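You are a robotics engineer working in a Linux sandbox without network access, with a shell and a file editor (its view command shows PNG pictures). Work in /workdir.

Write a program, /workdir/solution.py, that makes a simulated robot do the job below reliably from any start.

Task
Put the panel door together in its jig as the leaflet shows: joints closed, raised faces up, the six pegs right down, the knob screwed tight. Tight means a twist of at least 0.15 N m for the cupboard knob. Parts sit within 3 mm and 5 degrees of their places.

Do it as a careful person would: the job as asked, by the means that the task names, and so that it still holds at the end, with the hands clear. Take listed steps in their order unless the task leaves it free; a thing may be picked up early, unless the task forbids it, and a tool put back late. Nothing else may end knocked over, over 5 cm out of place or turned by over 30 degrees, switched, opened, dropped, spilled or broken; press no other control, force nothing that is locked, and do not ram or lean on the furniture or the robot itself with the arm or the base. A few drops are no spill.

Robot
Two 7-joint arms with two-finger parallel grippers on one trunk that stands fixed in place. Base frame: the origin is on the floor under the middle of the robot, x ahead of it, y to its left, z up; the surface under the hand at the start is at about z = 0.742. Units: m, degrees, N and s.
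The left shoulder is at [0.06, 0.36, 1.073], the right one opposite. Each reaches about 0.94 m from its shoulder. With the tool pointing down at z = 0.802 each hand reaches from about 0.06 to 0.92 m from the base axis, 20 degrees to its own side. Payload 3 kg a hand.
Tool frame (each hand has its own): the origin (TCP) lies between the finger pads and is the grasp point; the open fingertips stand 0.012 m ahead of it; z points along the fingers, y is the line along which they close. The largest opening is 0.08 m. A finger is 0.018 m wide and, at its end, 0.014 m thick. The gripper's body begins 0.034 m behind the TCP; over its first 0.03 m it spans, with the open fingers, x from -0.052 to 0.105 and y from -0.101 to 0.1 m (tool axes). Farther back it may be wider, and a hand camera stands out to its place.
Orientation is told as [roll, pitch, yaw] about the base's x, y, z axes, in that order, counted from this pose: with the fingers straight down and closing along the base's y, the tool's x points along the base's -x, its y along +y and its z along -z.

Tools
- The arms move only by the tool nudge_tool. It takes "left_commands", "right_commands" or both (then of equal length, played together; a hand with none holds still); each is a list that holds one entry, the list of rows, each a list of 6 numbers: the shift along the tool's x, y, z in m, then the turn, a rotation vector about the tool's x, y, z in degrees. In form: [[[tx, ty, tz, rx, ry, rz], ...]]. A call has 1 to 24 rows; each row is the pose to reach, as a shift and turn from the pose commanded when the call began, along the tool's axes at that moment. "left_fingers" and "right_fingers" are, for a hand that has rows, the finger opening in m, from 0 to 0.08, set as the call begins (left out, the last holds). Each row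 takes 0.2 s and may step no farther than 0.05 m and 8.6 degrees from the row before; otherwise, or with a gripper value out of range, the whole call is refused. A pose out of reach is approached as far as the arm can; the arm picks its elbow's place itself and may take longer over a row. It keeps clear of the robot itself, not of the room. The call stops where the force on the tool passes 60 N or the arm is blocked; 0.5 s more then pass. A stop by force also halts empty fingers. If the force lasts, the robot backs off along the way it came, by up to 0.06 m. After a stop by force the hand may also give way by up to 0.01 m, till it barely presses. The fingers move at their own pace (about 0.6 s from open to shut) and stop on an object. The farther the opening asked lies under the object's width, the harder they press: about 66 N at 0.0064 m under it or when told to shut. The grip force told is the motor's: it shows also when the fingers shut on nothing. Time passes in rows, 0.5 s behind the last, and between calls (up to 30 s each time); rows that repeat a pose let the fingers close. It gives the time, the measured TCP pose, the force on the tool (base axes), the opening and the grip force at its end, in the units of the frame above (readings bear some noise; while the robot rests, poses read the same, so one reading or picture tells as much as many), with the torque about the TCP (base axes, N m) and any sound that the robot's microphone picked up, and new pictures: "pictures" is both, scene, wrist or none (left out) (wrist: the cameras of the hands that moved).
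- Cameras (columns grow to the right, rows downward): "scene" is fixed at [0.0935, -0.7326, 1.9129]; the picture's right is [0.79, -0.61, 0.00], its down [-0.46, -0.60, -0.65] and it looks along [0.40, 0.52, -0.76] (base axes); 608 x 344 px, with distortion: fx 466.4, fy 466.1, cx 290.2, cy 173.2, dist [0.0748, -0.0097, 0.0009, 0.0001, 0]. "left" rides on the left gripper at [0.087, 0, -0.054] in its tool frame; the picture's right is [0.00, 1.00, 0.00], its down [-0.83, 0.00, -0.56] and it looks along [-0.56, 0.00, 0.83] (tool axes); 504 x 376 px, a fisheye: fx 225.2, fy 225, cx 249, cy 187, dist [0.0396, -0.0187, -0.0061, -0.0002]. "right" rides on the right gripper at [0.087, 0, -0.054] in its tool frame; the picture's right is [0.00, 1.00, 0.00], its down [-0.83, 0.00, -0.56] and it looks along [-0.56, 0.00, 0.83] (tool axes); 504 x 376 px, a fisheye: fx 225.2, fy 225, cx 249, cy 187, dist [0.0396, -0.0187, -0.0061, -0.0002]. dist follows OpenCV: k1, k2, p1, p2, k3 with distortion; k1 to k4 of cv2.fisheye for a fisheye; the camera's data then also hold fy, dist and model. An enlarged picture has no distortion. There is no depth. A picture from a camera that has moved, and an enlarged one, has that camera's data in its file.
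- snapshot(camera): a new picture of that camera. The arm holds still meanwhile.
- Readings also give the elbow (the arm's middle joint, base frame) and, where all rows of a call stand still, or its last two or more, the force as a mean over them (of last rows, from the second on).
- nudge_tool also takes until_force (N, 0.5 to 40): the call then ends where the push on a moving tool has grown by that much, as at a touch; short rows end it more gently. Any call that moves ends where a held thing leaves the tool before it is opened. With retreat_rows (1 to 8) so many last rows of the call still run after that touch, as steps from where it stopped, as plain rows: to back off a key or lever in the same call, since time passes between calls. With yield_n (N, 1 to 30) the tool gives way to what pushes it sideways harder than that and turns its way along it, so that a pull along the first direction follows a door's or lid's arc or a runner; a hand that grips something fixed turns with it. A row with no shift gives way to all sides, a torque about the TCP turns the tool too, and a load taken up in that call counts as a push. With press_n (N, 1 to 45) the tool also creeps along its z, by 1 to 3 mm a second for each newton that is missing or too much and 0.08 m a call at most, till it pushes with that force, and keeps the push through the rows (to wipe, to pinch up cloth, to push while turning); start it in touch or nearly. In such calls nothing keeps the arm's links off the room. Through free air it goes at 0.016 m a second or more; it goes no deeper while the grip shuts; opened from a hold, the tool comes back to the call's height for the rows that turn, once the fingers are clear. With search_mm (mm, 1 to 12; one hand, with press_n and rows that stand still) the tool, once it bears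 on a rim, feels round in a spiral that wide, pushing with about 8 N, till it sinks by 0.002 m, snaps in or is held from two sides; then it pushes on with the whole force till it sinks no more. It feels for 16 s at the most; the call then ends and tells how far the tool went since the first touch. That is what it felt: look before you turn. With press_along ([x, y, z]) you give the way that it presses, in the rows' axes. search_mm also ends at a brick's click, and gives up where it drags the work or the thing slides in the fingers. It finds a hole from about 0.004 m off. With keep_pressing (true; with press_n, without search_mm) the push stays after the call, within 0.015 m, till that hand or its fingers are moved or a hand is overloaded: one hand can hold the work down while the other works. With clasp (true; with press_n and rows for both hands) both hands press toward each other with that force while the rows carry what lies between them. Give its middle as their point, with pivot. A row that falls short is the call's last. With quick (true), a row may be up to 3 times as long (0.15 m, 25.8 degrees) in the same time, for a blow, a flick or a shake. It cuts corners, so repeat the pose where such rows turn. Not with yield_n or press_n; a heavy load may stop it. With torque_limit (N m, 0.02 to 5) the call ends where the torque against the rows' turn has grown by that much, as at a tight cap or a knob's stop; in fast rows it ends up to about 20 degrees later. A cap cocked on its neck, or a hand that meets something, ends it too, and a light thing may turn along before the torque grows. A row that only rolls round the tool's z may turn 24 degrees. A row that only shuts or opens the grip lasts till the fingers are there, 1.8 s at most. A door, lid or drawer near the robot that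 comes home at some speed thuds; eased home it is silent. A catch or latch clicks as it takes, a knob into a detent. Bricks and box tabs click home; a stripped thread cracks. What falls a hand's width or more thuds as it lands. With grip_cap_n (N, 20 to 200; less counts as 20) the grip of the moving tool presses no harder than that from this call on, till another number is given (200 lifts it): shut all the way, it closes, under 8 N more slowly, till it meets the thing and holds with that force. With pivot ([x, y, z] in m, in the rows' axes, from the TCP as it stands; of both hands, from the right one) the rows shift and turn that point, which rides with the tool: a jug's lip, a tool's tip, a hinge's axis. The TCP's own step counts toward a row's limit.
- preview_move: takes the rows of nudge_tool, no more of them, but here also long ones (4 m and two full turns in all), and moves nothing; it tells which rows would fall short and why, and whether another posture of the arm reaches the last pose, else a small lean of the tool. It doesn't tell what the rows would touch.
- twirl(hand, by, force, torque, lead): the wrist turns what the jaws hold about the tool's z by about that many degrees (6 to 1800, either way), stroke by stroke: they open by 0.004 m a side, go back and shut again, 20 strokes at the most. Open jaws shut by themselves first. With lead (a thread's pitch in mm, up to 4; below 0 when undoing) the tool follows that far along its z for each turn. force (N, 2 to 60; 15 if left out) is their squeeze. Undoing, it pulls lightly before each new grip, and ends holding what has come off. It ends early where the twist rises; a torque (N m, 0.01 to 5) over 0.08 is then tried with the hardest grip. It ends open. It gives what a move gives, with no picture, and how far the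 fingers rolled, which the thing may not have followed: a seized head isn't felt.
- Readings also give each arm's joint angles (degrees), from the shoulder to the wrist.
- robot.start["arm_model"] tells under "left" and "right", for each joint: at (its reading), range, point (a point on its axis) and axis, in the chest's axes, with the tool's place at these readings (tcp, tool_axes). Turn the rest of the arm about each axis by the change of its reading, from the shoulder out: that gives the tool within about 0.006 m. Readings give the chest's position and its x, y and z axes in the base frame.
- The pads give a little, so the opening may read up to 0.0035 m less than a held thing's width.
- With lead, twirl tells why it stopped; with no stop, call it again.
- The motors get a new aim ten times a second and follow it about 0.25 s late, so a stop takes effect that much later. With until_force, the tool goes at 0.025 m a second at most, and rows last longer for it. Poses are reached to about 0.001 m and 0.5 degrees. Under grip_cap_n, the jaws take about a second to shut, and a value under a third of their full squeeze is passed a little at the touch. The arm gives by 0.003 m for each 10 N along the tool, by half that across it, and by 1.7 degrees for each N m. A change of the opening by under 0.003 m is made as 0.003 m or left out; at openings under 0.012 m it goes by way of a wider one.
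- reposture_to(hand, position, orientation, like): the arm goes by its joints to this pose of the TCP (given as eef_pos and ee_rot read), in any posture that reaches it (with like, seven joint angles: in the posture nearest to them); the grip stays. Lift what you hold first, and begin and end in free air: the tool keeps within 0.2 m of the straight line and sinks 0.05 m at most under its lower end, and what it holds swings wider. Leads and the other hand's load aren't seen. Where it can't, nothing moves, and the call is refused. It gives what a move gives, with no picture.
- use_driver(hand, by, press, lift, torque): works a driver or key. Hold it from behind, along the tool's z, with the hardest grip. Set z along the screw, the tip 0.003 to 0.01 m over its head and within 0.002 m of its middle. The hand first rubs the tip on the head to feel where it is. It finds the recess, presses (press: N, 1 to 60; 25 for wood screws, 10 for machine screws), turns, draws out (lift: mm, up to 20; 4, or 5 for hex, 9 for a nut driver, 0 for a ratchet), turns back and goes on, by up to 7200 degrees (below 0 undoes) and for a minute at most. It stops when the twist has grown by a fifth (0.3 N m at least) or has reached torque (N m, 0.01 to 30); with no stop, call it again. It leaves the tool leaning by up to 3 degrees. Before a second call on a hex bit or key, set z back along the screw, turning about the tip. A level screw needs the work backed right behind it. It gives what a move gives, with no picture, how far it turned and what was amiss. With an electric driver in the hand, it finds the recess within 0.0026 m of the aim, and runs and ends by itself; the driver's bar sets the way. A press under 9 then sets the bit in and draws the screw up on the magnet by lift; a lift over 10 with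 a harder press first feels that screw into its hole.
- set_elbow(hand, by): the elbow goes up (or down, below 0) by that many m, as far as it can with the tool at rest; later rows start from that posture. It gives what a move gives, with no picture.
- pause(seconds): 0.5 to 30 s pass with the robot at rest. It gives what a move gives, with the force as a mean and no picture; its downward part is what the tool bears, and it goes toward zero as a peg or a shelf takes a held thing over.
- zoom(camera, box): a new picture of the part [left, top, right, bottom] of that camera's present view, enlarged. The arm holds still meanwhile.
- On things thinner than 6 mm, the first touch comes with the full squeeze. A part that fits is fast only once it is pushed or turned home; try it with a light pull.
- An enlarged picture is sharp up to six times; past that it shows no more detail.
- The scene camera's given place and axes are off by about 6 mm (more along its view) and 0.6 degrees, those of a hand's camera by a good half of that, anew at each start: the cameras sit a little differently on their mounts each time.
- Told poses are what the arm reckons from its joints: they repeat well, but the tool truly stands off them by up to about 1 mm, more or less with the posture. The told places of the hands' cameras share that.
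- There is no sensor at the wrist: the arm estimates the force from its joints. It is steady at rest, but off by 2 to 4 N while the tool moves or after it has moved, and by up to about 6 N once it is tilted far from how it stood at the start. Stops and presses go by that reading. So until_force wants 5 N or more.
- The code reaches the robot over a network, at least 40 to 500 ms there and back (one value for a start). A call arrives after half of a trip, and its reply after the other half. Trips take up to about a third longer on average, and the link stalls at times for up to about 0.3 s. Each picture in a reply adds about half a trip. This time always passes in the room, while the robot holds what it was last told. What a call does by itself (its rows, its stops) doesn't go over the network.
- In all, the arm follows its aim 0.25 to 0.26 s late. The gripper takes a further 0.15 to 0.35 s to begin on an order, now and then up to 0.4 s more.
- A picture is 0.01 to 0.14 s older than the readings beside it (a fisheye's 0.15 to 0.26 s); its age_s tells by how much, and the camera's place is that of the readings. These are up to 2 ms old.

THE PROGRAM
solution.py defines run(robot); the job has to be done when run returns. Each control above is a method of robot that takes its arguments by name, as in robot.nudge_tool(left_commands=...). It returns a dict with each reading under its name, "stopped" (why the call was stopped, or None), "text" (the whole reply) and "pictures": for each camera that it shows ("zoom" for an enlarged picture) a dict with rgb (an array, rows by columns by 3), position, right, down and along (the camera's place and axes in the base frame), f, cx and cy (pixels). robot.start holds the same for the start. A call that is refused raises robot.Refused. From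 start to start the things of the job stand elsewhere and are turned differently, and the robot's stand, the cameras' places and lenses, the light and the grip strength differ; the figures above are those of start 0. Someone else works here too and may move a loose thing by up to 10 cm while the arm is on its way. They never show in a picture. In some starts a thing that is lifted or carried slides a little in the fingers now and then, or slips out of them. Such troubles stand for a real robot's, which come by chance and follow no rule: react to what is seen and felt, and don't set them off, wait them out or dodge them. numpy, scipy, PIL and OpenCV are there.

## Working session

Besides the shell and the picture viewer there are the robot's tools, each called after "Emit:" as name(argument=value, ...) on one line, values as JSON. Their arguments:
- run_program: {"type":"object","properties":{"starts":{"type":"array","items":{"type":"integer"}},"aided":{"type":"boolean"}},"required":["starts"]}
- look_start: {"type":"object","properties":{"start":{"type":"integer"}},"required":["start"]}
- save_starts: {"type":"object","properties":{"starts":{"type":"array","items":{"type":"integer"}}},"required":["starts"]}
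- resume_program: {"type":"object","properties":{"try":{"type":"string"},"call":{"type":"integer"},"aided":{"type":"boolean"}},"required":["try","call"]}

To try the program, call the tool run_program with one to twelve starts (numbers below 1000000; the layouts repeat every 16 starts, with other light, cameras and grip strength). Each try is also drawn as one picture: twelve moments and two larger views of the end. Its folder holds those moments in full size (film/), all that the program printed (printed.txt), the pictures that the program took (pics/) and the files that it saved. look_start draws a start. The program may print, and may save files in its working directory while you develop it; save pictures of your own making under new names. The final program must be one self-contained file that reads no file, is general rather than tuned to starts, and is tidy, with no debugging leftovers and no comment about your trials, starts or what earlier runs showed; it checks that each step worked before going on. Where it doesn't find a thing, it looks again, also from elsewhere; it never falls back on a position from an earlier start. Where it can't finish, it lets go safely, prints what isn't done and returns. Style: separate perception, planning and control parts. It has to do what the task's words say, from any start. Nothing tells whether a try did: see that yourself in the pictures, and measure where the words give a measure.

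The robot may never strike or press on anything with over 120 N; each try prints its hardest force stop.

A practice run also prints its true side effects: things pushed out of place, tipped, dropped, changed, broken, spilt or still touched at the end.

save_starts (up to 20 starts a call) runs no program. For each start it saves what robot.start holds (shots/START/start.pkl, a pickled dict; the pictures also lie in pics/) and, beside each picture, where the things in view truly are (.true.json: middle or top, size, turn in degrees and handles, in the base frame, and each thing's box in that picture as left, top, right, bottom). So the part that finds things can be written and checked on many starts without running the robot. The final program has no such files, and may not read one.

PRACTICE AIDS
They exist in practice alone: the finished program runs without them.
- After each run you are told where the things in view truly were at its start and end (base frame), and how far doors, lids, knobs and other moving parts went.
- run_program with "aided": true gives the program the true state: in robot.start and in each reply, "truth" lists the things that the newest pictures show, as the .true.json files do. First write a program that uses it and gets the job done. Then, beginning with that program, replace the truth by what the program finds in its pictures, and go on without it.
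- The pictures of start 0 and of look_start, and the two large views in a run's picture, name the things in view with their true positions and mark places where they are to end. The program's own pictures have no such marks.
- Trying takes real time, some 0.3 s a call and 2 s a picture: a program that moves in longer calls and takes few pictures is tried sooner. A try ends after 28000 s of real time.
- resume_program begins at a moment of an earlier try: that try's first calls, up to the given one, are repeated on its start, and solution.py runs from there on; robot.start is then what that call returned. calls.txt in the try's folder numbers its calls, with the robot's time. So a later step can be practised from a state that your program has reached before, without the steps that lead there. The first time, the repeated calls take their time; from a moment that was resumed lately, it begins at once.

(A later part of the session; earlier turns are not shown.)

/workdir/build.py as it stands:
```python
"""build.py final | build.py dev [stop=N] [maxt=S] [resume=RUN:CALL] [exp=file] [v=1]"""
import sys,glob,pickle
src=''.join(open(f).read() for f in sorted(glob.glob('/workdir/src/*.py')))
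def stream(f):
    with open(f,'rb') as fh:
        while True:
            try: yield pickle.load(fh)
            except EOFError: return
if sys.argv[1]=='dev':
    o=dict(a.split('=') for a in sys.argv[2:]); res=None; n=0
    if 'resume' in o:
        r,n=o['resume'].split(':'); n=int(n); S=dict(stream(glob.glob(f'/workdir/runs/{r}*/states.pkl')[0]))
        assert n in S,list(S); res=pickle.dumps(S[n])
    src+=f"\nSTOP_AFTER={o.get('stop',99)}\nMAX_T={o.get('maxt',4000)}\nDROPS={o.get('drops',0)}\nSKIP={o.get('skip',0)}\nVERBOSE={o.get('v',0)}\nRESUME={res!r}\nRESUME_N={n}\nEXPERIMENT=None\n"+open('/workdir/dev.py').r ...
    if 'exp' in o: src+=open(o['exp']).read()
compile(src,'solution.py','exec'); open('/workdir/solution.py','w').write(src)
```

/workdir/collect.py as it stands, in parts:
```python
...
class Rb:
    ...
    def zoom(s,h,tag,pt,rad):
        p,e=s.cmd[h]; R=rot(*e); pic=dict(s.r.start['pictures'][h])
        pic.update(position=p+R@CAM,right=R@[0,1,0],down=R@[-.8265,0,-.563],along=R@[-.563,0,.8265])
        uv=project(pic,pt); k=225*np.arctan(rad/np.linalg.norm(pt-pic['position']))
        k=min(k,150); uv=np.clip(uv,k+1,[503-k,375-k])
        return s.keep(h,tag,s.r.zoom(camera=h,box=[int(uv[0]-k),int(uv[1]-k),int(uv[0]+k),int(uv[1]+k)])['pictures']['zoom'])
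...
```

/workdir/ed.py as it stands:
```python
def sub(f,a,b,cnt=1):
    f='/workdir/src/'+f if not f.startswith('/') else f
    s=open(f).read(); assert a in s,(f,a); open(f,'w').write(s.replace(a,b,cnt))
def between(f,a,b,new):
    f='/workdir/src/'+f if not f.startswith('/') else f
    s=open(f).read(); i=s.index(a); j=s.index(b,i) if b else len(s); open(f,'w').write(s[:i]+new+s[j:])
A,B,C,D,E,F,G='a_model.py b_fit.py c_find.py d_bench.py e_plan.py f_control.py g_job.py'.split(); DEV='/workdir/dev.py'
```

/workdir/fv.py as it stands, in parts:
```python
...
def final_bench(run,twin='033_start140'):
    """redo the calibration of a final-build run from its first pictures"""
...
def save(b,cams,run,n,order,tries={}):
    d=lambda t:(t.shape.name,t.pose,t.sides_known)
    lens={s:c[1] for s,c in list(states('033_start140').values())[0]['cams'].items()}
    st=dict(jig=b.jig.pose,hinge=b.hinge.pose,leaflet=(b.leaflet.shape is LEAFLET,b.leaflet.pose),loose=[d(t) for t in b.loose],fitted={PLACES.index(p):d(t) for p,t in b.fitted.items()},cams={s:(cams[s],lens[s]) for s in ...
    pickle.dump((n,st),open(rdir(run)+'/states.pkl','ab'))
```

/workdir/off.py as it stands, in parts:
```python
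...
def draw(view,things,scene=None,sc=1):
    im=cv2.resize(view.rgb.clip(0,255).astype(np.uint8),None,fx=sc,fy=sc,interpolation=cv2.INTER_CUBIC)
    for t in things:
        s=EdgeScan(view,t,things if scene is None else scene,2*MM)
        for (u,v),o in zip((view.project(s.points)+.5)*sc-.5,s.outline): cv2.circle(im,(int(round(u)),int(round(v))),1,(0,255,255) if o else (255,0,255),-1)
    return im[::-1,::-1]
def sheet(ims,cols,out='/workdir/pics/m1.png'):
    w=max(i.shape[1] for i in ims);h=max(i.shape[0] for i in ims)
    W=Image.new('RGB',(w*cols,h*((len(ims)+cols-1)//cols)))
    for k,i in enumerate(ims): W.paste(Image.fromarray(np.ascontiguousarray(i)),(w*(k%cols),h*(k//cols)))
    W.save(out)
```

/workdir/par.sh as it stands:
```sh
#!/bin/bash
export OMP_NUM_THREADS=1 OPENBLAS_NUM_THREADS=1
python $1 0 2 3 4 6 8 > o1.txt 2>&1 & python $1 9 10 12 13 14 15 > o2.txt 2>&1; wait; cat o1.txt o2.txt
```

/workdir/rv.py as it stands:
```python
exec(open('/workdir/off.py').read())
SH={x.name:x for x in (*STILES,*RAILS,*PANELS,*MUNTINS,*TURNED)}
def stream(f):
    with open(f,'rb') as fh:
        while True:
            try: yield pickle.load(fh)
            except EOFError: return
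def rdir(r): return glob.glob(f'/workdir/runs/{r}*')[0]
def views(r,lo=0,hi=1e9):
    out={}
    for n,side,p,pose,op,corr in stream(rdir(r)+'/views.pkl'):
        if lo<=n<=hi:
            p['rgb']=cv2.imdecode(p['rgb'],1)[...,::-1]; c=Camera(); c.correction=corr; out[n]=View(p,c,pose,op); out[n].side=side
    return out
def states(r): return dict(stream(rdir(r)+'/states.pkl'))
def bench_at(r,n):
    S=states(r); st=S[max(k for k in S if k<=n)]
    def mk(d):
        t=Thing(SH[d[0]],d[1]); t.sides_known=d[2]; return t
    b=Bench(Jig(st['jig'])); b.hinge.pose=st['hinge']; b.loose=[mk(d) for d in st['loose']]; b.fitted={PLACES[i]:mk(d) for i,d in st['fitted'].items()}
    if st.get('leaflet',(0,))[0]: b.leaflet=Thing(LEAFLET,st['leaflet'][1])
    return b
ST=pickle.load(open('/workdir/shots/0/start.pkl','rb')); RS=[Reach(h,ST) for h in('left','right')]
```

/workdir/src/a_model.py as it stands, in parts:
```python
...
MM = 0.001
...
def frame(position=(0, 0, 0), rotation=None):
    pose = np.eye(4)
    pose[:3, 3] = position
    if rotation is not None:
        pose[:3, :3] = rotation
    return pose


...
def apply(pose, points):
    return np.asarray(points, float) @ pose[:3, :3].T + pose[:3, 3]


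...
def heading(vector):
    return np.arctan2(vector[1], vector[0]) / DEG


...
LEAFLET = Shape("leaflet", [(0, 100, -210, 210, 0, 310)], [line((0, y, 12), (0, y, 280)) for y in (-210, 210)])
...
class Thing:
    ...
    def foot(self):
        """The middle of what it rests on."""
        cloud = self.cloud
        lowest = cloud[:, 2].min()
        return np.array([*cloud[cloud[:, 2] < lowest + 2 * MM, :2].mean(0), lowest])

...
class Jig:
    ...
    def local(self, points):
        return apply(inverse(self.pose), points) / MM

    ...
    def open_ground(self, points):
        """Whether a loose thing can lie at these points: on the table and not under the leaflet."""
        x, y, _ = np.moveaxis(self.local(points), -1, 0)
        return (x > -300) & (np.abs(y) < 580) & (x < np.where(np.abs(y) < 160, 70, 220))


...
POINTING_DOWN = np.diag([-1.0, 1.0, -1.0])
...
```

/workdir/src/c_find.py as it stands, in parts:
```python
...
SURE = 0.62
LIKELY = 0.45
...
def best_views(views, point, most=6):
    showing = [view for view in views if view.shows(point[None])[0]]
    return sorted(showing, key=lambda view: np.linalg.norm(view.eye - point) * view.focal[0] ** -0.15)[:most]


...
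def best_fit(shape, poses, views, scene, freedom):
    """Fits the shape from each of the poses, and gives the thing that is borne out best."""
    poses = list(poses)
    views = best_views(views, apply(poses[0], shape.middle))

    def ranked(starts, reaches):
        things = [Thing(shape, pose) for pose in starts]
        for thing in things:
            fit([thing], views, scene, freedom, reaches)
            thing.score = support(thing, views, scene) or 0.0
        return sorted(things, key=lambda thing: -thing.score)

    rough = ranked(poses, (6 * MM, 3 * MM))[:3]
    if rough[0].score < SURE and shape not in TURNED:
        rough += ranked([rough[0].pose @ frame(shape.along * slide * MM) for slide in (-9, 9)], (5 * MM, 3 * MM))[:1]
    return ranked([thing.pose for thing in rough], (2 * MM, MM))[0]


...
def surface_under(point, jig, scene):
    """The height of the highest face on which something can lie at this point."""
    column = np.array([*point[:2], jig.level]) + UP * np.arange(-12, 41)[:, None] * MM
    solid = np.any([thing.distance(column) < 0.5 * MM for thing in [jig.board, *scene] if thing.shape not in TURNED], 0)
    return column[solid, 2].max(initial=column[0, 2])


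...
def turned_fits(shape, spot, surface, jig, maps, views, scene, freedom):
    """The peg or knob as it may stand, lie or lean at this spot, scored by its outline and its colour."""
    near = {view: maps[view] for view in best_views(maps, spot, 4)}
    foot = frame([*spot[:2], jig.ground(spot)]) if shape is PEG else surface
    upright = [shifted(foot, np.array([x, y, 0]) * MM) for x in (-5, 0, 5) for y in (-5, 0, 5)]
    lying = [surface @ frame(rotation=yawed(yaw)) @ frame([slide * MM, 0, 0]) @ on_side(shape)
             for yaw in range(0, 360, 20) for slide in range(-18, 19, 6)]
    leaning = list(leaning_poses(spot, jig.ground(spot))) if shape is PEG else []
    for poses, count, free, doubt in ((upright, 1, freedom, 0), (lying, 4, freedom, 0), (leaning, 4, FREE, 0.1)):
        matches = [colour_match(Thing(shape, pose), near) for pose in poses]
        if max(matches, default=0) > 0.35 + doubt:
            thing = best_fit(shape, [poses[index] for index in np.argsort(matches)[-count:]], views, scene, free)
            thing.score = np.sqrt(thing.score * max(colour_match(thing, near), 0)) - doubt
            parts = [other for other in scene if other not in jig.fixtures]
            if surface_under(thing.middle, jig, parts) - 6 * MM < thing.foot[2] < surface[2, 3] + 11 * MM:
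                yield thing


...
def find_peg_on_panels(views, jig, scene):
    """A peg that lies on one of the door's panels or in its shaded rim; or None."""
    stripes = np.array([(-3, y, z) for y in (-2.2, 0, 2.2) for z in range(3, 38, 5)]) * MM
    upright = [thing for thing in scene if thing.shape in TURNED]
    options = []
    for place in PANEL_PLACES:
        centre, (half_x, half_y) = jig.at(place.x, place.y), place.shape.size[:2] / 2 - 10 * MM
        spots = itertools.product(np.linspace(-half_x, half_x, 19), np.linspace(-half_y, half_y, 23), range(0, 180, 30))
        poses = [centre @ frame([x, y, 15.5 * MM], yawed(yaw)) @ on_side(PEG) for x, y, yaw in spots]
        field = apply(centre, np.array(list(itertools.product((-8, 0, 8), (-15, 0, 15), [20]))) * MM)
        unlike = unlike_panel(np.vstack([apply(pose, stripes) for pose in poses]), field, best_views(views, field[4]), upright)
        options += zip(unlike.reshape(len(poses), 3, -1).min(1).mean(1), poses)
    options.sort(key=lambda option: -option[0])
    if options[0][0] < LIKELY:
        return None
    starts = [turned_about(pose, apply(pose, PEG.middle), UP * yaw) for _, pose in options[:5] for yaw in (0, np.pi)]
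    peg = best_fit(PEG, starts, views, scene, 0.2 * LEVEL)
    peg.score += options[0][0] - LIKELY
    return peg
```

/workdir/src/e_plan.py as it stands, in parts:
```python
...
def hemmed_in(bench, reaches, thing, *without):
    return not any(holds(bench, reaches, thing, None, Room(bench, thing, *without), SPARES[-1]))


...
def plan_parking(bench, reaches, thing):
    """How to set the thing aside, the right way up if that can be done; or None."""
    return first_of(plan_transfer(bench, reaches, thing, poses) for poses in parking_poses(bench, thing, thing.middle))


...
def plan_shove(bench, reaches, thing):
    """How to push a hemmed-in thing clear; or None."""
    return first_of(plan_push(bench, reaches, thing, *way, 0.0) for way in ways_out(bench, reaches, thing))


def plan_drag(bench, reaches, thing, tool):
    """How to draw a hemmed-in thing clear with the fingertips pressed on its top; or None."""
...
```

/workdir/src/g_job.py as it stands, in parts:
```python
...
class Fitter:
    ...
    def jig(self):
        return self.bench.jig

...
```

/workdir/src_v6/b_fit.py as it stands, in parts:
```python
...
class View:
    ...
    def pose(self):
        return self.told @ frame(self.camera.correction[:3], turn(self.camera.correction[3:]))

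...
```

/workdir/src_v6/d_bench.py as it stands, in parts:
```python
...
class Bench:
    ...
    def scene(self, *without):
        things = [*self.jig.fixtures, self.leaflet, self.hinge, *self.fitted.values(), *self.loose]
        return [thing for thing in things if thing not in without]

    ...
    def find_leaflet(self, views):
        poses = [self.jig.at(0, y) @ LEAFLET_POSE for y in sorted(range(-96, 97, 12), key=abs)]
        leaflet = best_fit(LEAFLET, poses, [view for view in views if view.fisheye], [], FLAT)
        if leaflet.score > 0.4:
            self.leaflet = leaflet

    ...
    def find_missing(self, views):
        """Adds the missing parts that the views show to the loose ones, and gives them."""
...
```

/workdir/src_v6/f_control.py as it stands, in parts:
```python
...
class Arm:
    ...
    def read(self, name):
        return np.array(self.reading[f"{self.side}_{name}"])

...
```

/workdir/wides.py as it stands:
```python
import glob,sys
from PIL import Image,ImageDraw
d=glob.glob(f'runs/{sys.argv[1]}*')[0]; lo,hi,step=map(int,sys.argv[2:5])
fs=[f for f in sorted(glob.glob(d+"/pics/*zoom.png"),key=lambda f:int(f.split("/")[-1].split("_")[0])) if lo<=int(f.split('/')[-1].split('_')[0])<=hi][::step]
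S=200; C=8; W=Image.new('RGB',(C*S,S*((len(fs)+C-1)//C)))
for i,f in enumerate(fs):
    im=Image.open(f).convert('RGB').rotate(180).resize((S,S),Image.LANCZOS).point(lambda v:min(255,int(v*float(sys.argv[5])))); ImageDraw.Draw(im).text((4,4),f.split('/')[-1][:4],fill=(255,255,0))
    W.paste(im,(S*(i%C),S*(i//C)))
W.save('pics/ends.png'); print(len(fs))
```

View /workdir/pics/m1.png

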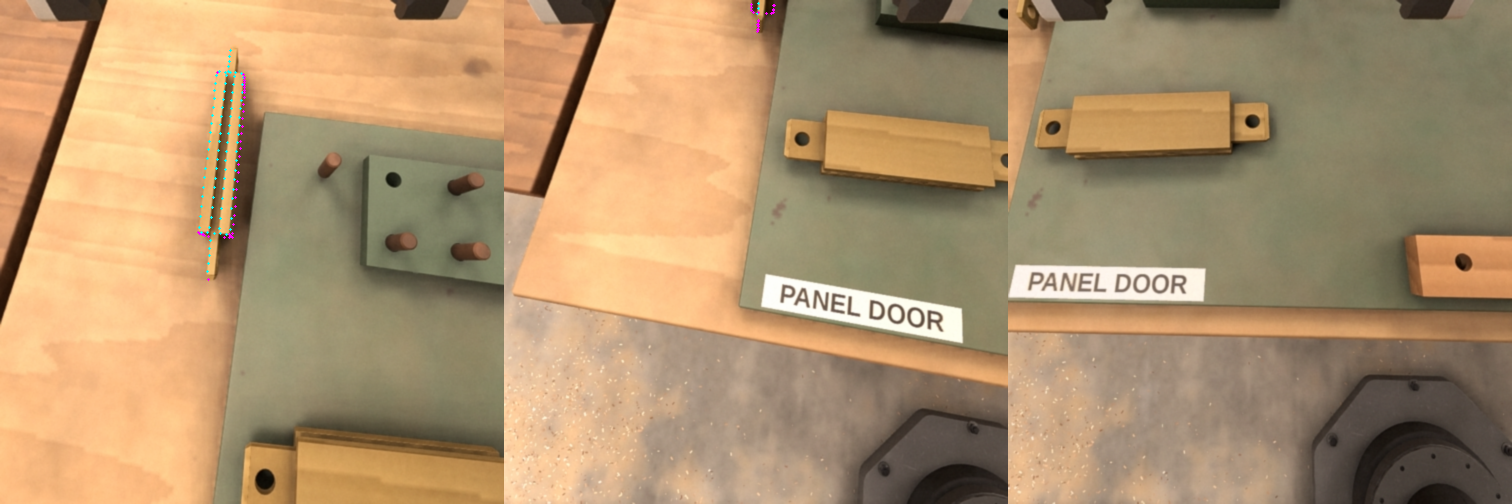

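```bash
cd /workdir && python - <<'E'
exec(open('ed.py').read())
sub(C,"    views = best_views(views, apply(poses[0], shape.middle))","    views = best_views(views, apply(poses[0], shape.middle * (shape is not LEAFLET)))")
E
cat > t1.py <<'E'
exec(open('fv.py').read())
for r in sorted(glob.glob('runs/033*'))+sorted(glob.glob('runs/027*'))[:6]:
    r=r[5:]; n=min(states(r)); b=bench_at(r,n); jig=b.jig; vs=list(views(r,0,n).values())[-24:]
    old=b.leaflet; b.find_leaflet(vs); t=b.leaflet
    print(r,int(r[9:])%16,old.shape is LEAFLET,jig.local(old.pose[:3,3]),round(t.score,2),jig.local(t.pose[:3,3]),round(heading(t.pose[:3,1])-90-heading(jig.inward),1))
b,vs,get=final_bench('048_start166'); jig=b.jig;t=b.leaflet; print(t.score,jig.local(t.pose[:3,3]))
cams={v.side:v.camera.correction for v in vs}
b=bench_at('048_start166',1); b.leaflet=t; save(b,cams,'048_start166',1,['left','right'])
E
python t1.py
```

```text
033_start128 0 True [ 76.12  -0.32 -12.  ] 0.6 [ 73.07  -0.15 -12.  ] 0.3
033_start132 4 True [ 76.46  -0.39 -12.  ] 0.84 [ 76.26   0.58 -12.  ] 0.9
033_start133 5 True [ 75.42  -7.21 -12.  ] 0.84 [ 75.05  -7.   -12.  ] 0.0
033_start134 6 False [ 76.  -0. -12.] 0.66 [ 74.26  -0.69 -12.  ] -0.2
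033_start136 8 True [ 70.7  -44.87 -12.  ] 0.69 [ 71.44 -44.67 -12.  ] -0.2
033_start138 10 True [ 75.79 -52.18 -12.  ] 0.69 [ 76.56 -52.75 -12.  ] 0.8
033_start139 11 True [ 76.17   0.4  -12.  ] 0.0 [ 76.17   0.4  -12.  ] -0.0
033_start140 12 True [ 75.19  60.85 -12.  ] 0.81 [ 75.27  60.87 -12.  ] 1.5
033_start141 13 True [ 76.11   0.11 -12.  ] 0.89 [ 75.84  -0.04 -12.  ] 0.4
033_start143 15 True [ 76.04  -0.24 -12.  ] 0.74 [ 76.94   0.18 -12.  ] 0.1
027_start101 5 True [ 74.72  -7.06 -12.  ] 0.0 [ 74.72  -7.06 -12.  ] 0.1
027_start103 7 True [ 76.17  -0.66 -12.  ] 0.67 [ 79.61  -0.11 -12.  ] 0.2
027_start104 8 True [ 70.   -44.92 -12.  ] 0.9 [ 69.3  -43.85 -12.  ] 0.2
027_start108 12 True [ 75.01  60.51 -12.  ] 0.5 [ 74.66  60.92 -12.  ] 1.8
027_start110 14 True [ 76.11   0.22 -12.  ] 0.85 [ 76.96  -0.26 -12.  ] -0.2
027_start96 0 True [ 75.91  -1.38 -12.  ] 0.71 [ 75.52  -0.62 -12.  ] -0.2
0.8858008022677979
0.8788533880987452
0.8471809961374677 [ 76.53  -0.36 -12.  ]
```

```bash
cd /workdir && python - <<'E'
exec(open('ed.py').read())
sub(C,"    views = best_views(views, apply(poses[0], shape.middle * (shape is not LEAFLET)))","    views = best_views(views, apply(poses[0], shape.middle)) or views")
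E
cat > t1.py <<'E'
exec(open('fv.py').read())
b,vs,get=final_bench('048_start166'); jig=b.jig;t=b.leaflet; print(t.score,jig.local(t.pose[:3,3]))
cams={v.side:v.camera.correction for v in vs}
b=bench_at('048_start166',1); b.leaflet=t; L0=list(b.loose)
print([(p.shape.name,jig.local(t.pose[:3,3])) for p,t in b.fitted.items()][4])
ims=[]
for lo,hi in ((680,690),(733,768)):
    b.loose=list(L0); V=get(lo,hi); vs=list(V.values()); t0=time.time()
    T=b.find_missing(vs); print(lo,len(vs),round(time.time()-t0))
    for u in T: 
        print('  ',u.shape.name,round(u.score,2),b.jig.local(u.middle),round(u.tilt),round(heading(u.pose[:3,2])-heading(jig.inward)))
        print(hemmed_in(b,RS,u),bool(plan_parking(b,RS,u)),bool(plan_shove(b,RS,u)),bool(plan_drag(b,RS,u,frame(rotation=POINTING_DOWN))))
    if lo==680: save(b,cams,'048_start166',2,['left','right'])
f=find_peg_on_panels(vs,jig,b.scene())
sheet([draw(v,[f]) for v in best_views([v for v in vs if not v.fisheye],f.middle,3)],3)
E
python t1.py
```

```text
0.8858008022677979
0.8788533880987452
0.8153820510309415 [ 76.69  -0.28 -12.  ]
('long panel', array([-20.92, -56.59,   0.  ]))
680 8 3
   peg 0.73 [ 76.07 231.7   -7.2 ] 90 -110
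True False False True
733 24 33
   peg 0.76 [ 75.34 230.76  -7.2 ] 90 -110
True False False True
```

View /workdir/pics/m1.png

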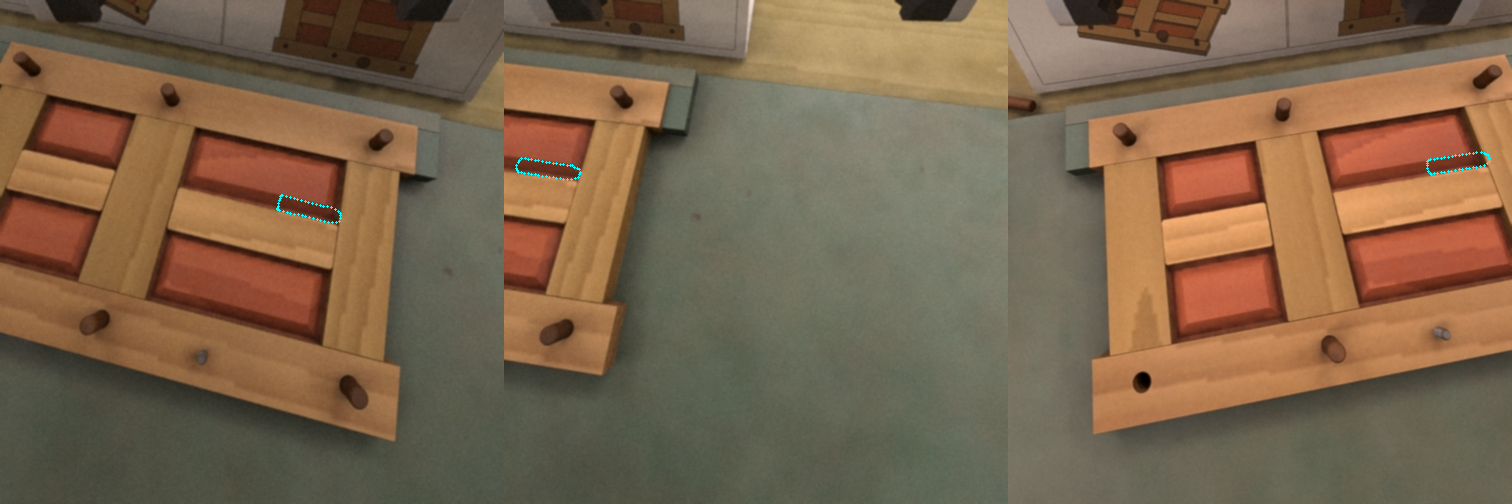

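```bash
cd /workdir && python - <<'E'
exec(open('ed.py').read())
sub(C,'''    """A peg that lies on one of the door's panels or in its shaded rim; or None."""''','''    """A peg that lies on one of the door's panels or in its shaded rim, which is never a sure find; or None."""''')
sub(C,'''    peg.score += options[0][0] - LIKELY
''','''    peg.score = np.interp(peg.score + options[0][0] - LIKELY, (0, 0.55, 1.6), (0, 0.55, SURE))
''')
sub(C,'''            if surface_under(thing.middle, jig, parts) - 6 * MM < thing.foot[2] < surface[2, 3] + 11 * MM:
''','''            resting = surface_under(thing.middle, jig, parts) - 6 * MM < thing.foot[2] < surface[2, 3] + 11 * MM
            if resting and jig.open_ground(thing.middle):
''')
E
cat >> fv.py <<'E'
def call_of(run,pic):
    zs=sorted(int(os.path.basename(f).split('_')[0]) for f in glob.glob(rdir(run)+'/pics/*zoom.png'))
    return [int(l.split()[0]) for l in open(rdir(run)+'/calls.txt') if 'zoom' in l][zs.index(pic)]
E
python - <<'E'
exec(open('fv.py').read())
n=call_of('048_start166',690); print(n)
st=states('048_start166')[2]; pickle.dump((n,st),open(rdir('048_start166')+'/states.pkl','ab'))
os.system(f'python build.py dev resume=048_start166:{n} stop=16')
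E
```

```text
638
```

Emit:
resume_program(try="048_start166", call=638)

```text
start 166: the program ran to its end; ended at 1229 s after 44 calls; force stops 0; side effects: none; picture: runs/049_start166/film.png
truly, at the start (base frame, m): knob stile middle [0.385, 0.073, 0.758], turned 95.0 degrees; end rail middle [0.479, 0.559, 0.753], turned -83.0 degrees; lock rail middle [0.476, 0.483, 0.753], turned 88.0 degrees; end rail middle [0.429, 0.365, 0.753], turned -91.0 degrees; short raised panel middle [0.643, -0.092, 0.752], turned -87.0 degrees; short raised panel middle [0.542, -0.099, 0.752], turned -114.0 degrees; short muntin middle [0.521, 0.038, 0.753], turned 80.0 degrees; long raised panel middle [0.698, -0.212, 0.752], turned 23.0 degrees; long raised panel middle [0.543, -0.279, 0.752], turned -107.0 degrees; long muntin middle [0.424, -0.238, 0.753], turned -87.0 degrees; drawbore peg middle [0.593, 0.479, 0.765], turned -87.0 degrees; drawbore peg middle [0.595, 0.437, 0.765], turned -87.0 degrees; drawbore peg middle [0.578, 0.371, 0.763], turned -91.0 degrees; drawbore peg middle [0.615, 0.581, 0.751], turned -99.0 degrees; drawbore peg middle [0.637, 0.439, 0.765], turned -87.0 degrees; drawbore peg middle [0.639, 0.397, 0.765], turned -87.0 degrees
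truly, at the end (base frame, m): knob stile middle [0.507, 0.13, 0.758], turned -87.0 degrees; end rail middle [0.589, 0.003, 0.753], turned 93.0 degrees; lock rail middle [0.582, 0.153, 0.753], turned 93.0 degrees; end rail middle [0.577, 0.263, 0.753], turned -87.0 degrees; short raised panel middle [0.544, 0.209, 0.752], turned -87.0 degrees; short raised panel middle [0.616, 0.211, 0.752], turned -88.0 degrees; short muntin middle [0.58, 0.211, 0.753], turned 93.0 degrees; long raised panel middle [0.549, 0.075, 0.752], turned 92.0 degrees; long raised panel middle [0.622, 0.078, 0.752], turned -87.0 degrees; long muntin middle [0.585, 0.076, 0.753], turned -88.0 degrees; drawbore peg middle [0.515, 0.0, 0.763], turned -86.0 degrees; drawbore peg middle [0.651, 0.266, 0.763], turned -51.0 degrees; drawbore peg middle [0.663, 0.007, 0.763], turned -88.0 degrees; drawbore peg middle [0.508, 0.15, 0.763], turned -117.0 degrees; drawbore peg middle [0.656, 0.156, 0.763], turned -86.0 degrees; drawbore peg middle [0.503, 0.26, 0.763], turned -55.0 degrees
stopped early
fitted 16 calls 682 sim 1229 real 87
```

```bash
cd /workdir && grep -v "joints\|feel False" runs/049_start166/log.txt | cut -c1-170 | head -50; python wides.py 048_start168 250 520 1 1.2; python - <<'E'
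from PIL import Image
im=Image.open('/workdir/pics/ends.png'); print(im.size)
E
```

```text
[639 0s] START_PEG peg@[ 83.  250.5  -7.2] yaw -110.2 tilt 90 s0.00 ->(-132,130)
[639 0s] MAKE_ROOM peg@[ 83.  250.5  -7.2] yaw -110.2 tilt 90 s0.00
[639 0s] DRAG 
[642 1126s]    feel True left [-1.5 -0.  -6.8] F [-1.8 -1.7  2.3]
[643 1132s]     nudge_tool left  {'press_n': 9.0} F [-1.3 -7.5  9.4] 
[643 1132s]    went [ 7.7 21.1 -0.5] [-0.1 -0.  -0.1]
[644 1133s] MOVE peg@[ 91.6 273.9  -7.2] yaw 69.8 tilt 90 s0.00
[644 1133s]    plan ('left', [-8.0, -3.0, 20.0], 'lean', 0, 'open', 54, 'goal', [-77.1, 204.0, 4.8])
[649 1159s]    refit peg@[ 90.6 270.8  -7.2] yaw 70.1 tilt 90 s0.91 moved [-1.1 -3.1  0. ] [0.  0.  0.3]
[660 1180s]    plan ('left', [-10.0, -0.0, 36.0], 'lean', -75, 'open', 17, 'goal', [-130.5, 130.7, 8.0])
[664 1192s]    refit peg@[-77.1 202.1   4.8] yaw 162.3 tilt 90 s0.94 moved [-0.1 -1.9  0. ] [ 0.  -0.  -0.2]
[666 1196s]    feel True left [-0.4 -0.3 -1.8] F [ 1.5 -1.3  0.7]
[674 1213s]    in hand peg [-0.7  0.   0. ] [-0.  0. -0.] 0.79 width 8.7
[678 1219s] PRESS_PEG peg@[-131.1  131.3    8. ] yaw -0.0 tilt 0 s0.94 ->(-132,130)
[681 1228s]    feel True left [ 0.4  0.3 -7. ] F [ 1.3 -1.8  2.6]
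[682 1229s] DONE peg@[-131.1  131.3    0. ] yaw -0.0 tilt 0 s0.94
28
(1600, 800)
```

```bash
cd /workdir && ls && ./par.sh sim.py | cut -c1-25 | tail -20
```

```text
an41.py
base0.py
build.py
c156.pkl
camlib.py
cb.py
collect.py
crop.py
data
dev.py
e1.py
e2.py
ed.py
ends.py
exp_head.py
final_034.py
final_038.py
final_048.py
fv.py
last.py
meas.py
mont.py
o1.txt
o2.txt
off.py
par.sh
pics
runs
rv.py
shots
show.py
sim.py
sim2.py
sim3.py
sim4.py
solution.py
src
src_v1
src_v2
src_v3
src_v4
src_v5
src_v6
start0
t1.py
t10.py
t11.py
t12.py
t13.py
t14.py
t15.py
t16.py
t17.py
t18.py
t19.py
t2.py
t20.py
t21.py
t22.py
t23.py
t24.py
t25.py
t3.py
t30.py
t31.py
t32.py
t33.py
t34.py
t35.py
t36.py
t37.py
t38.py
t39.py
t4.py
t40.py
t41.py
t42.py
t43.py
t44.py
t45.py
t46.py
t47.py
t48.py
t49.py
t5.py
t50.py
t6.py
t7.py
t8.py
t9.py
wides.py
x1.py
x2.py
x3.py
0 OK 17 500s cpu24 lockra
2 OK 17 516s cpu23 PARK s
3 OK 17 551s cpu20 endrai
4 OK 17 501s cpu22 PARK p
6 OK 17 511s cpu19 endrai
8 OK 17 516s cpu21 PARK k
9 OK 17 493s cpu23 endrai
10 OK 17 506s cpu22 endra
12 OK 17 560s cpu25 PARK 
13 OK 17 520s cpu21 endra
14 missing ['long muntin'
14 OK 17 465s cpu20 endra
15 OK 17 551s cpu38 PARK 
```

View /workdir/pics/ends.png

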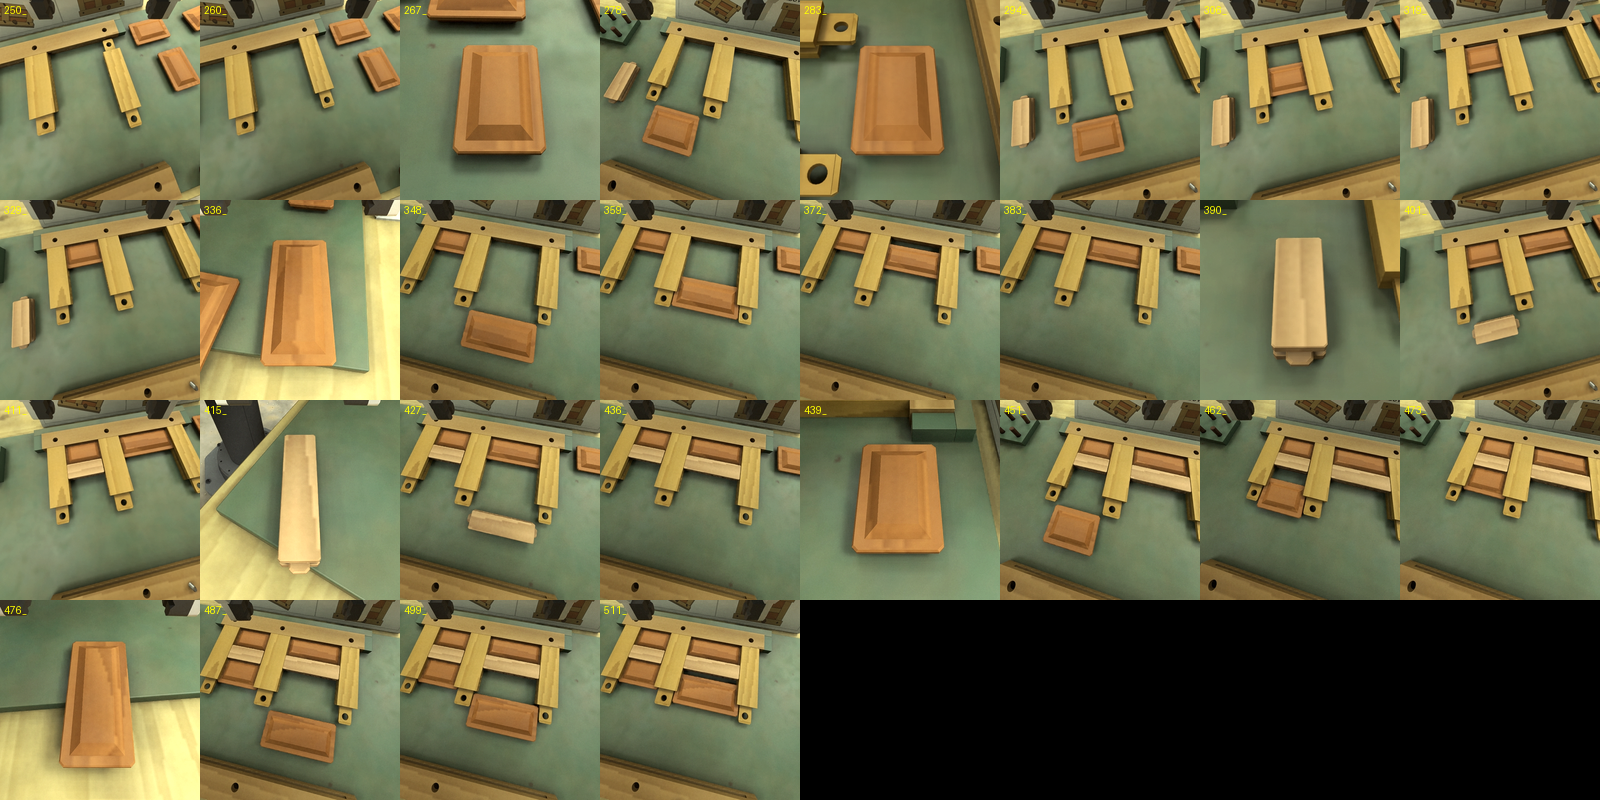

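```bash
cd /workdir && python build.py final && cp solution.py final_050.py && wc solution.py && python -m pyflakes solution.py 2>/dev/null; diff final_048.py final_050.py; grep -n -i -E "open\(|pickle|truth|debug|trial|start [0-9]|imwrite|\.save" solution.py
```

```text
  2405  14235 116584 solution.py
697c697
<     views = best_views(views, apply(poses[0], shape.middle))
---
>     views = best_views(views, apply(poses[0], shape.middle)) or views
873c873,874
<             if surface_under(thing.middle, jig, parts) - 6 * MM < thing.foot[2] < surface[2, 3] + 11 * MM:
---
>             resting = surface_under(thing.middle, jig, parts) - 6 * MM < thing.foot[2] < surface[2, 3] + 11 * MM
>             if resting and jig.open_ground(thing.middle):
920c921
<     """A peg that lies on one of the door's panels or in its shaded rim; or None."""
---
>     """A peg that lies on one of the door's panels or in its shaded rim, which is never a sure find; or None."""
936c937
<     peg.score += options[0][0] - LIKELY
---
>     peg.score = np.interp(peg.score + options[0][0] - LIKELY, (0, 0.55, 1.6), (0, 0.55, SURE))
1036:        trial = Thing(thing.shape, thing.pose)
1038:        fit([trial], views, scene, FLAT, (5 * MM, 3 * MM, 2 * MM, MM))
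1039:        thing.score = support(trial, views, scene) or 0.0
1041:            thing.pose = trial.pose
```

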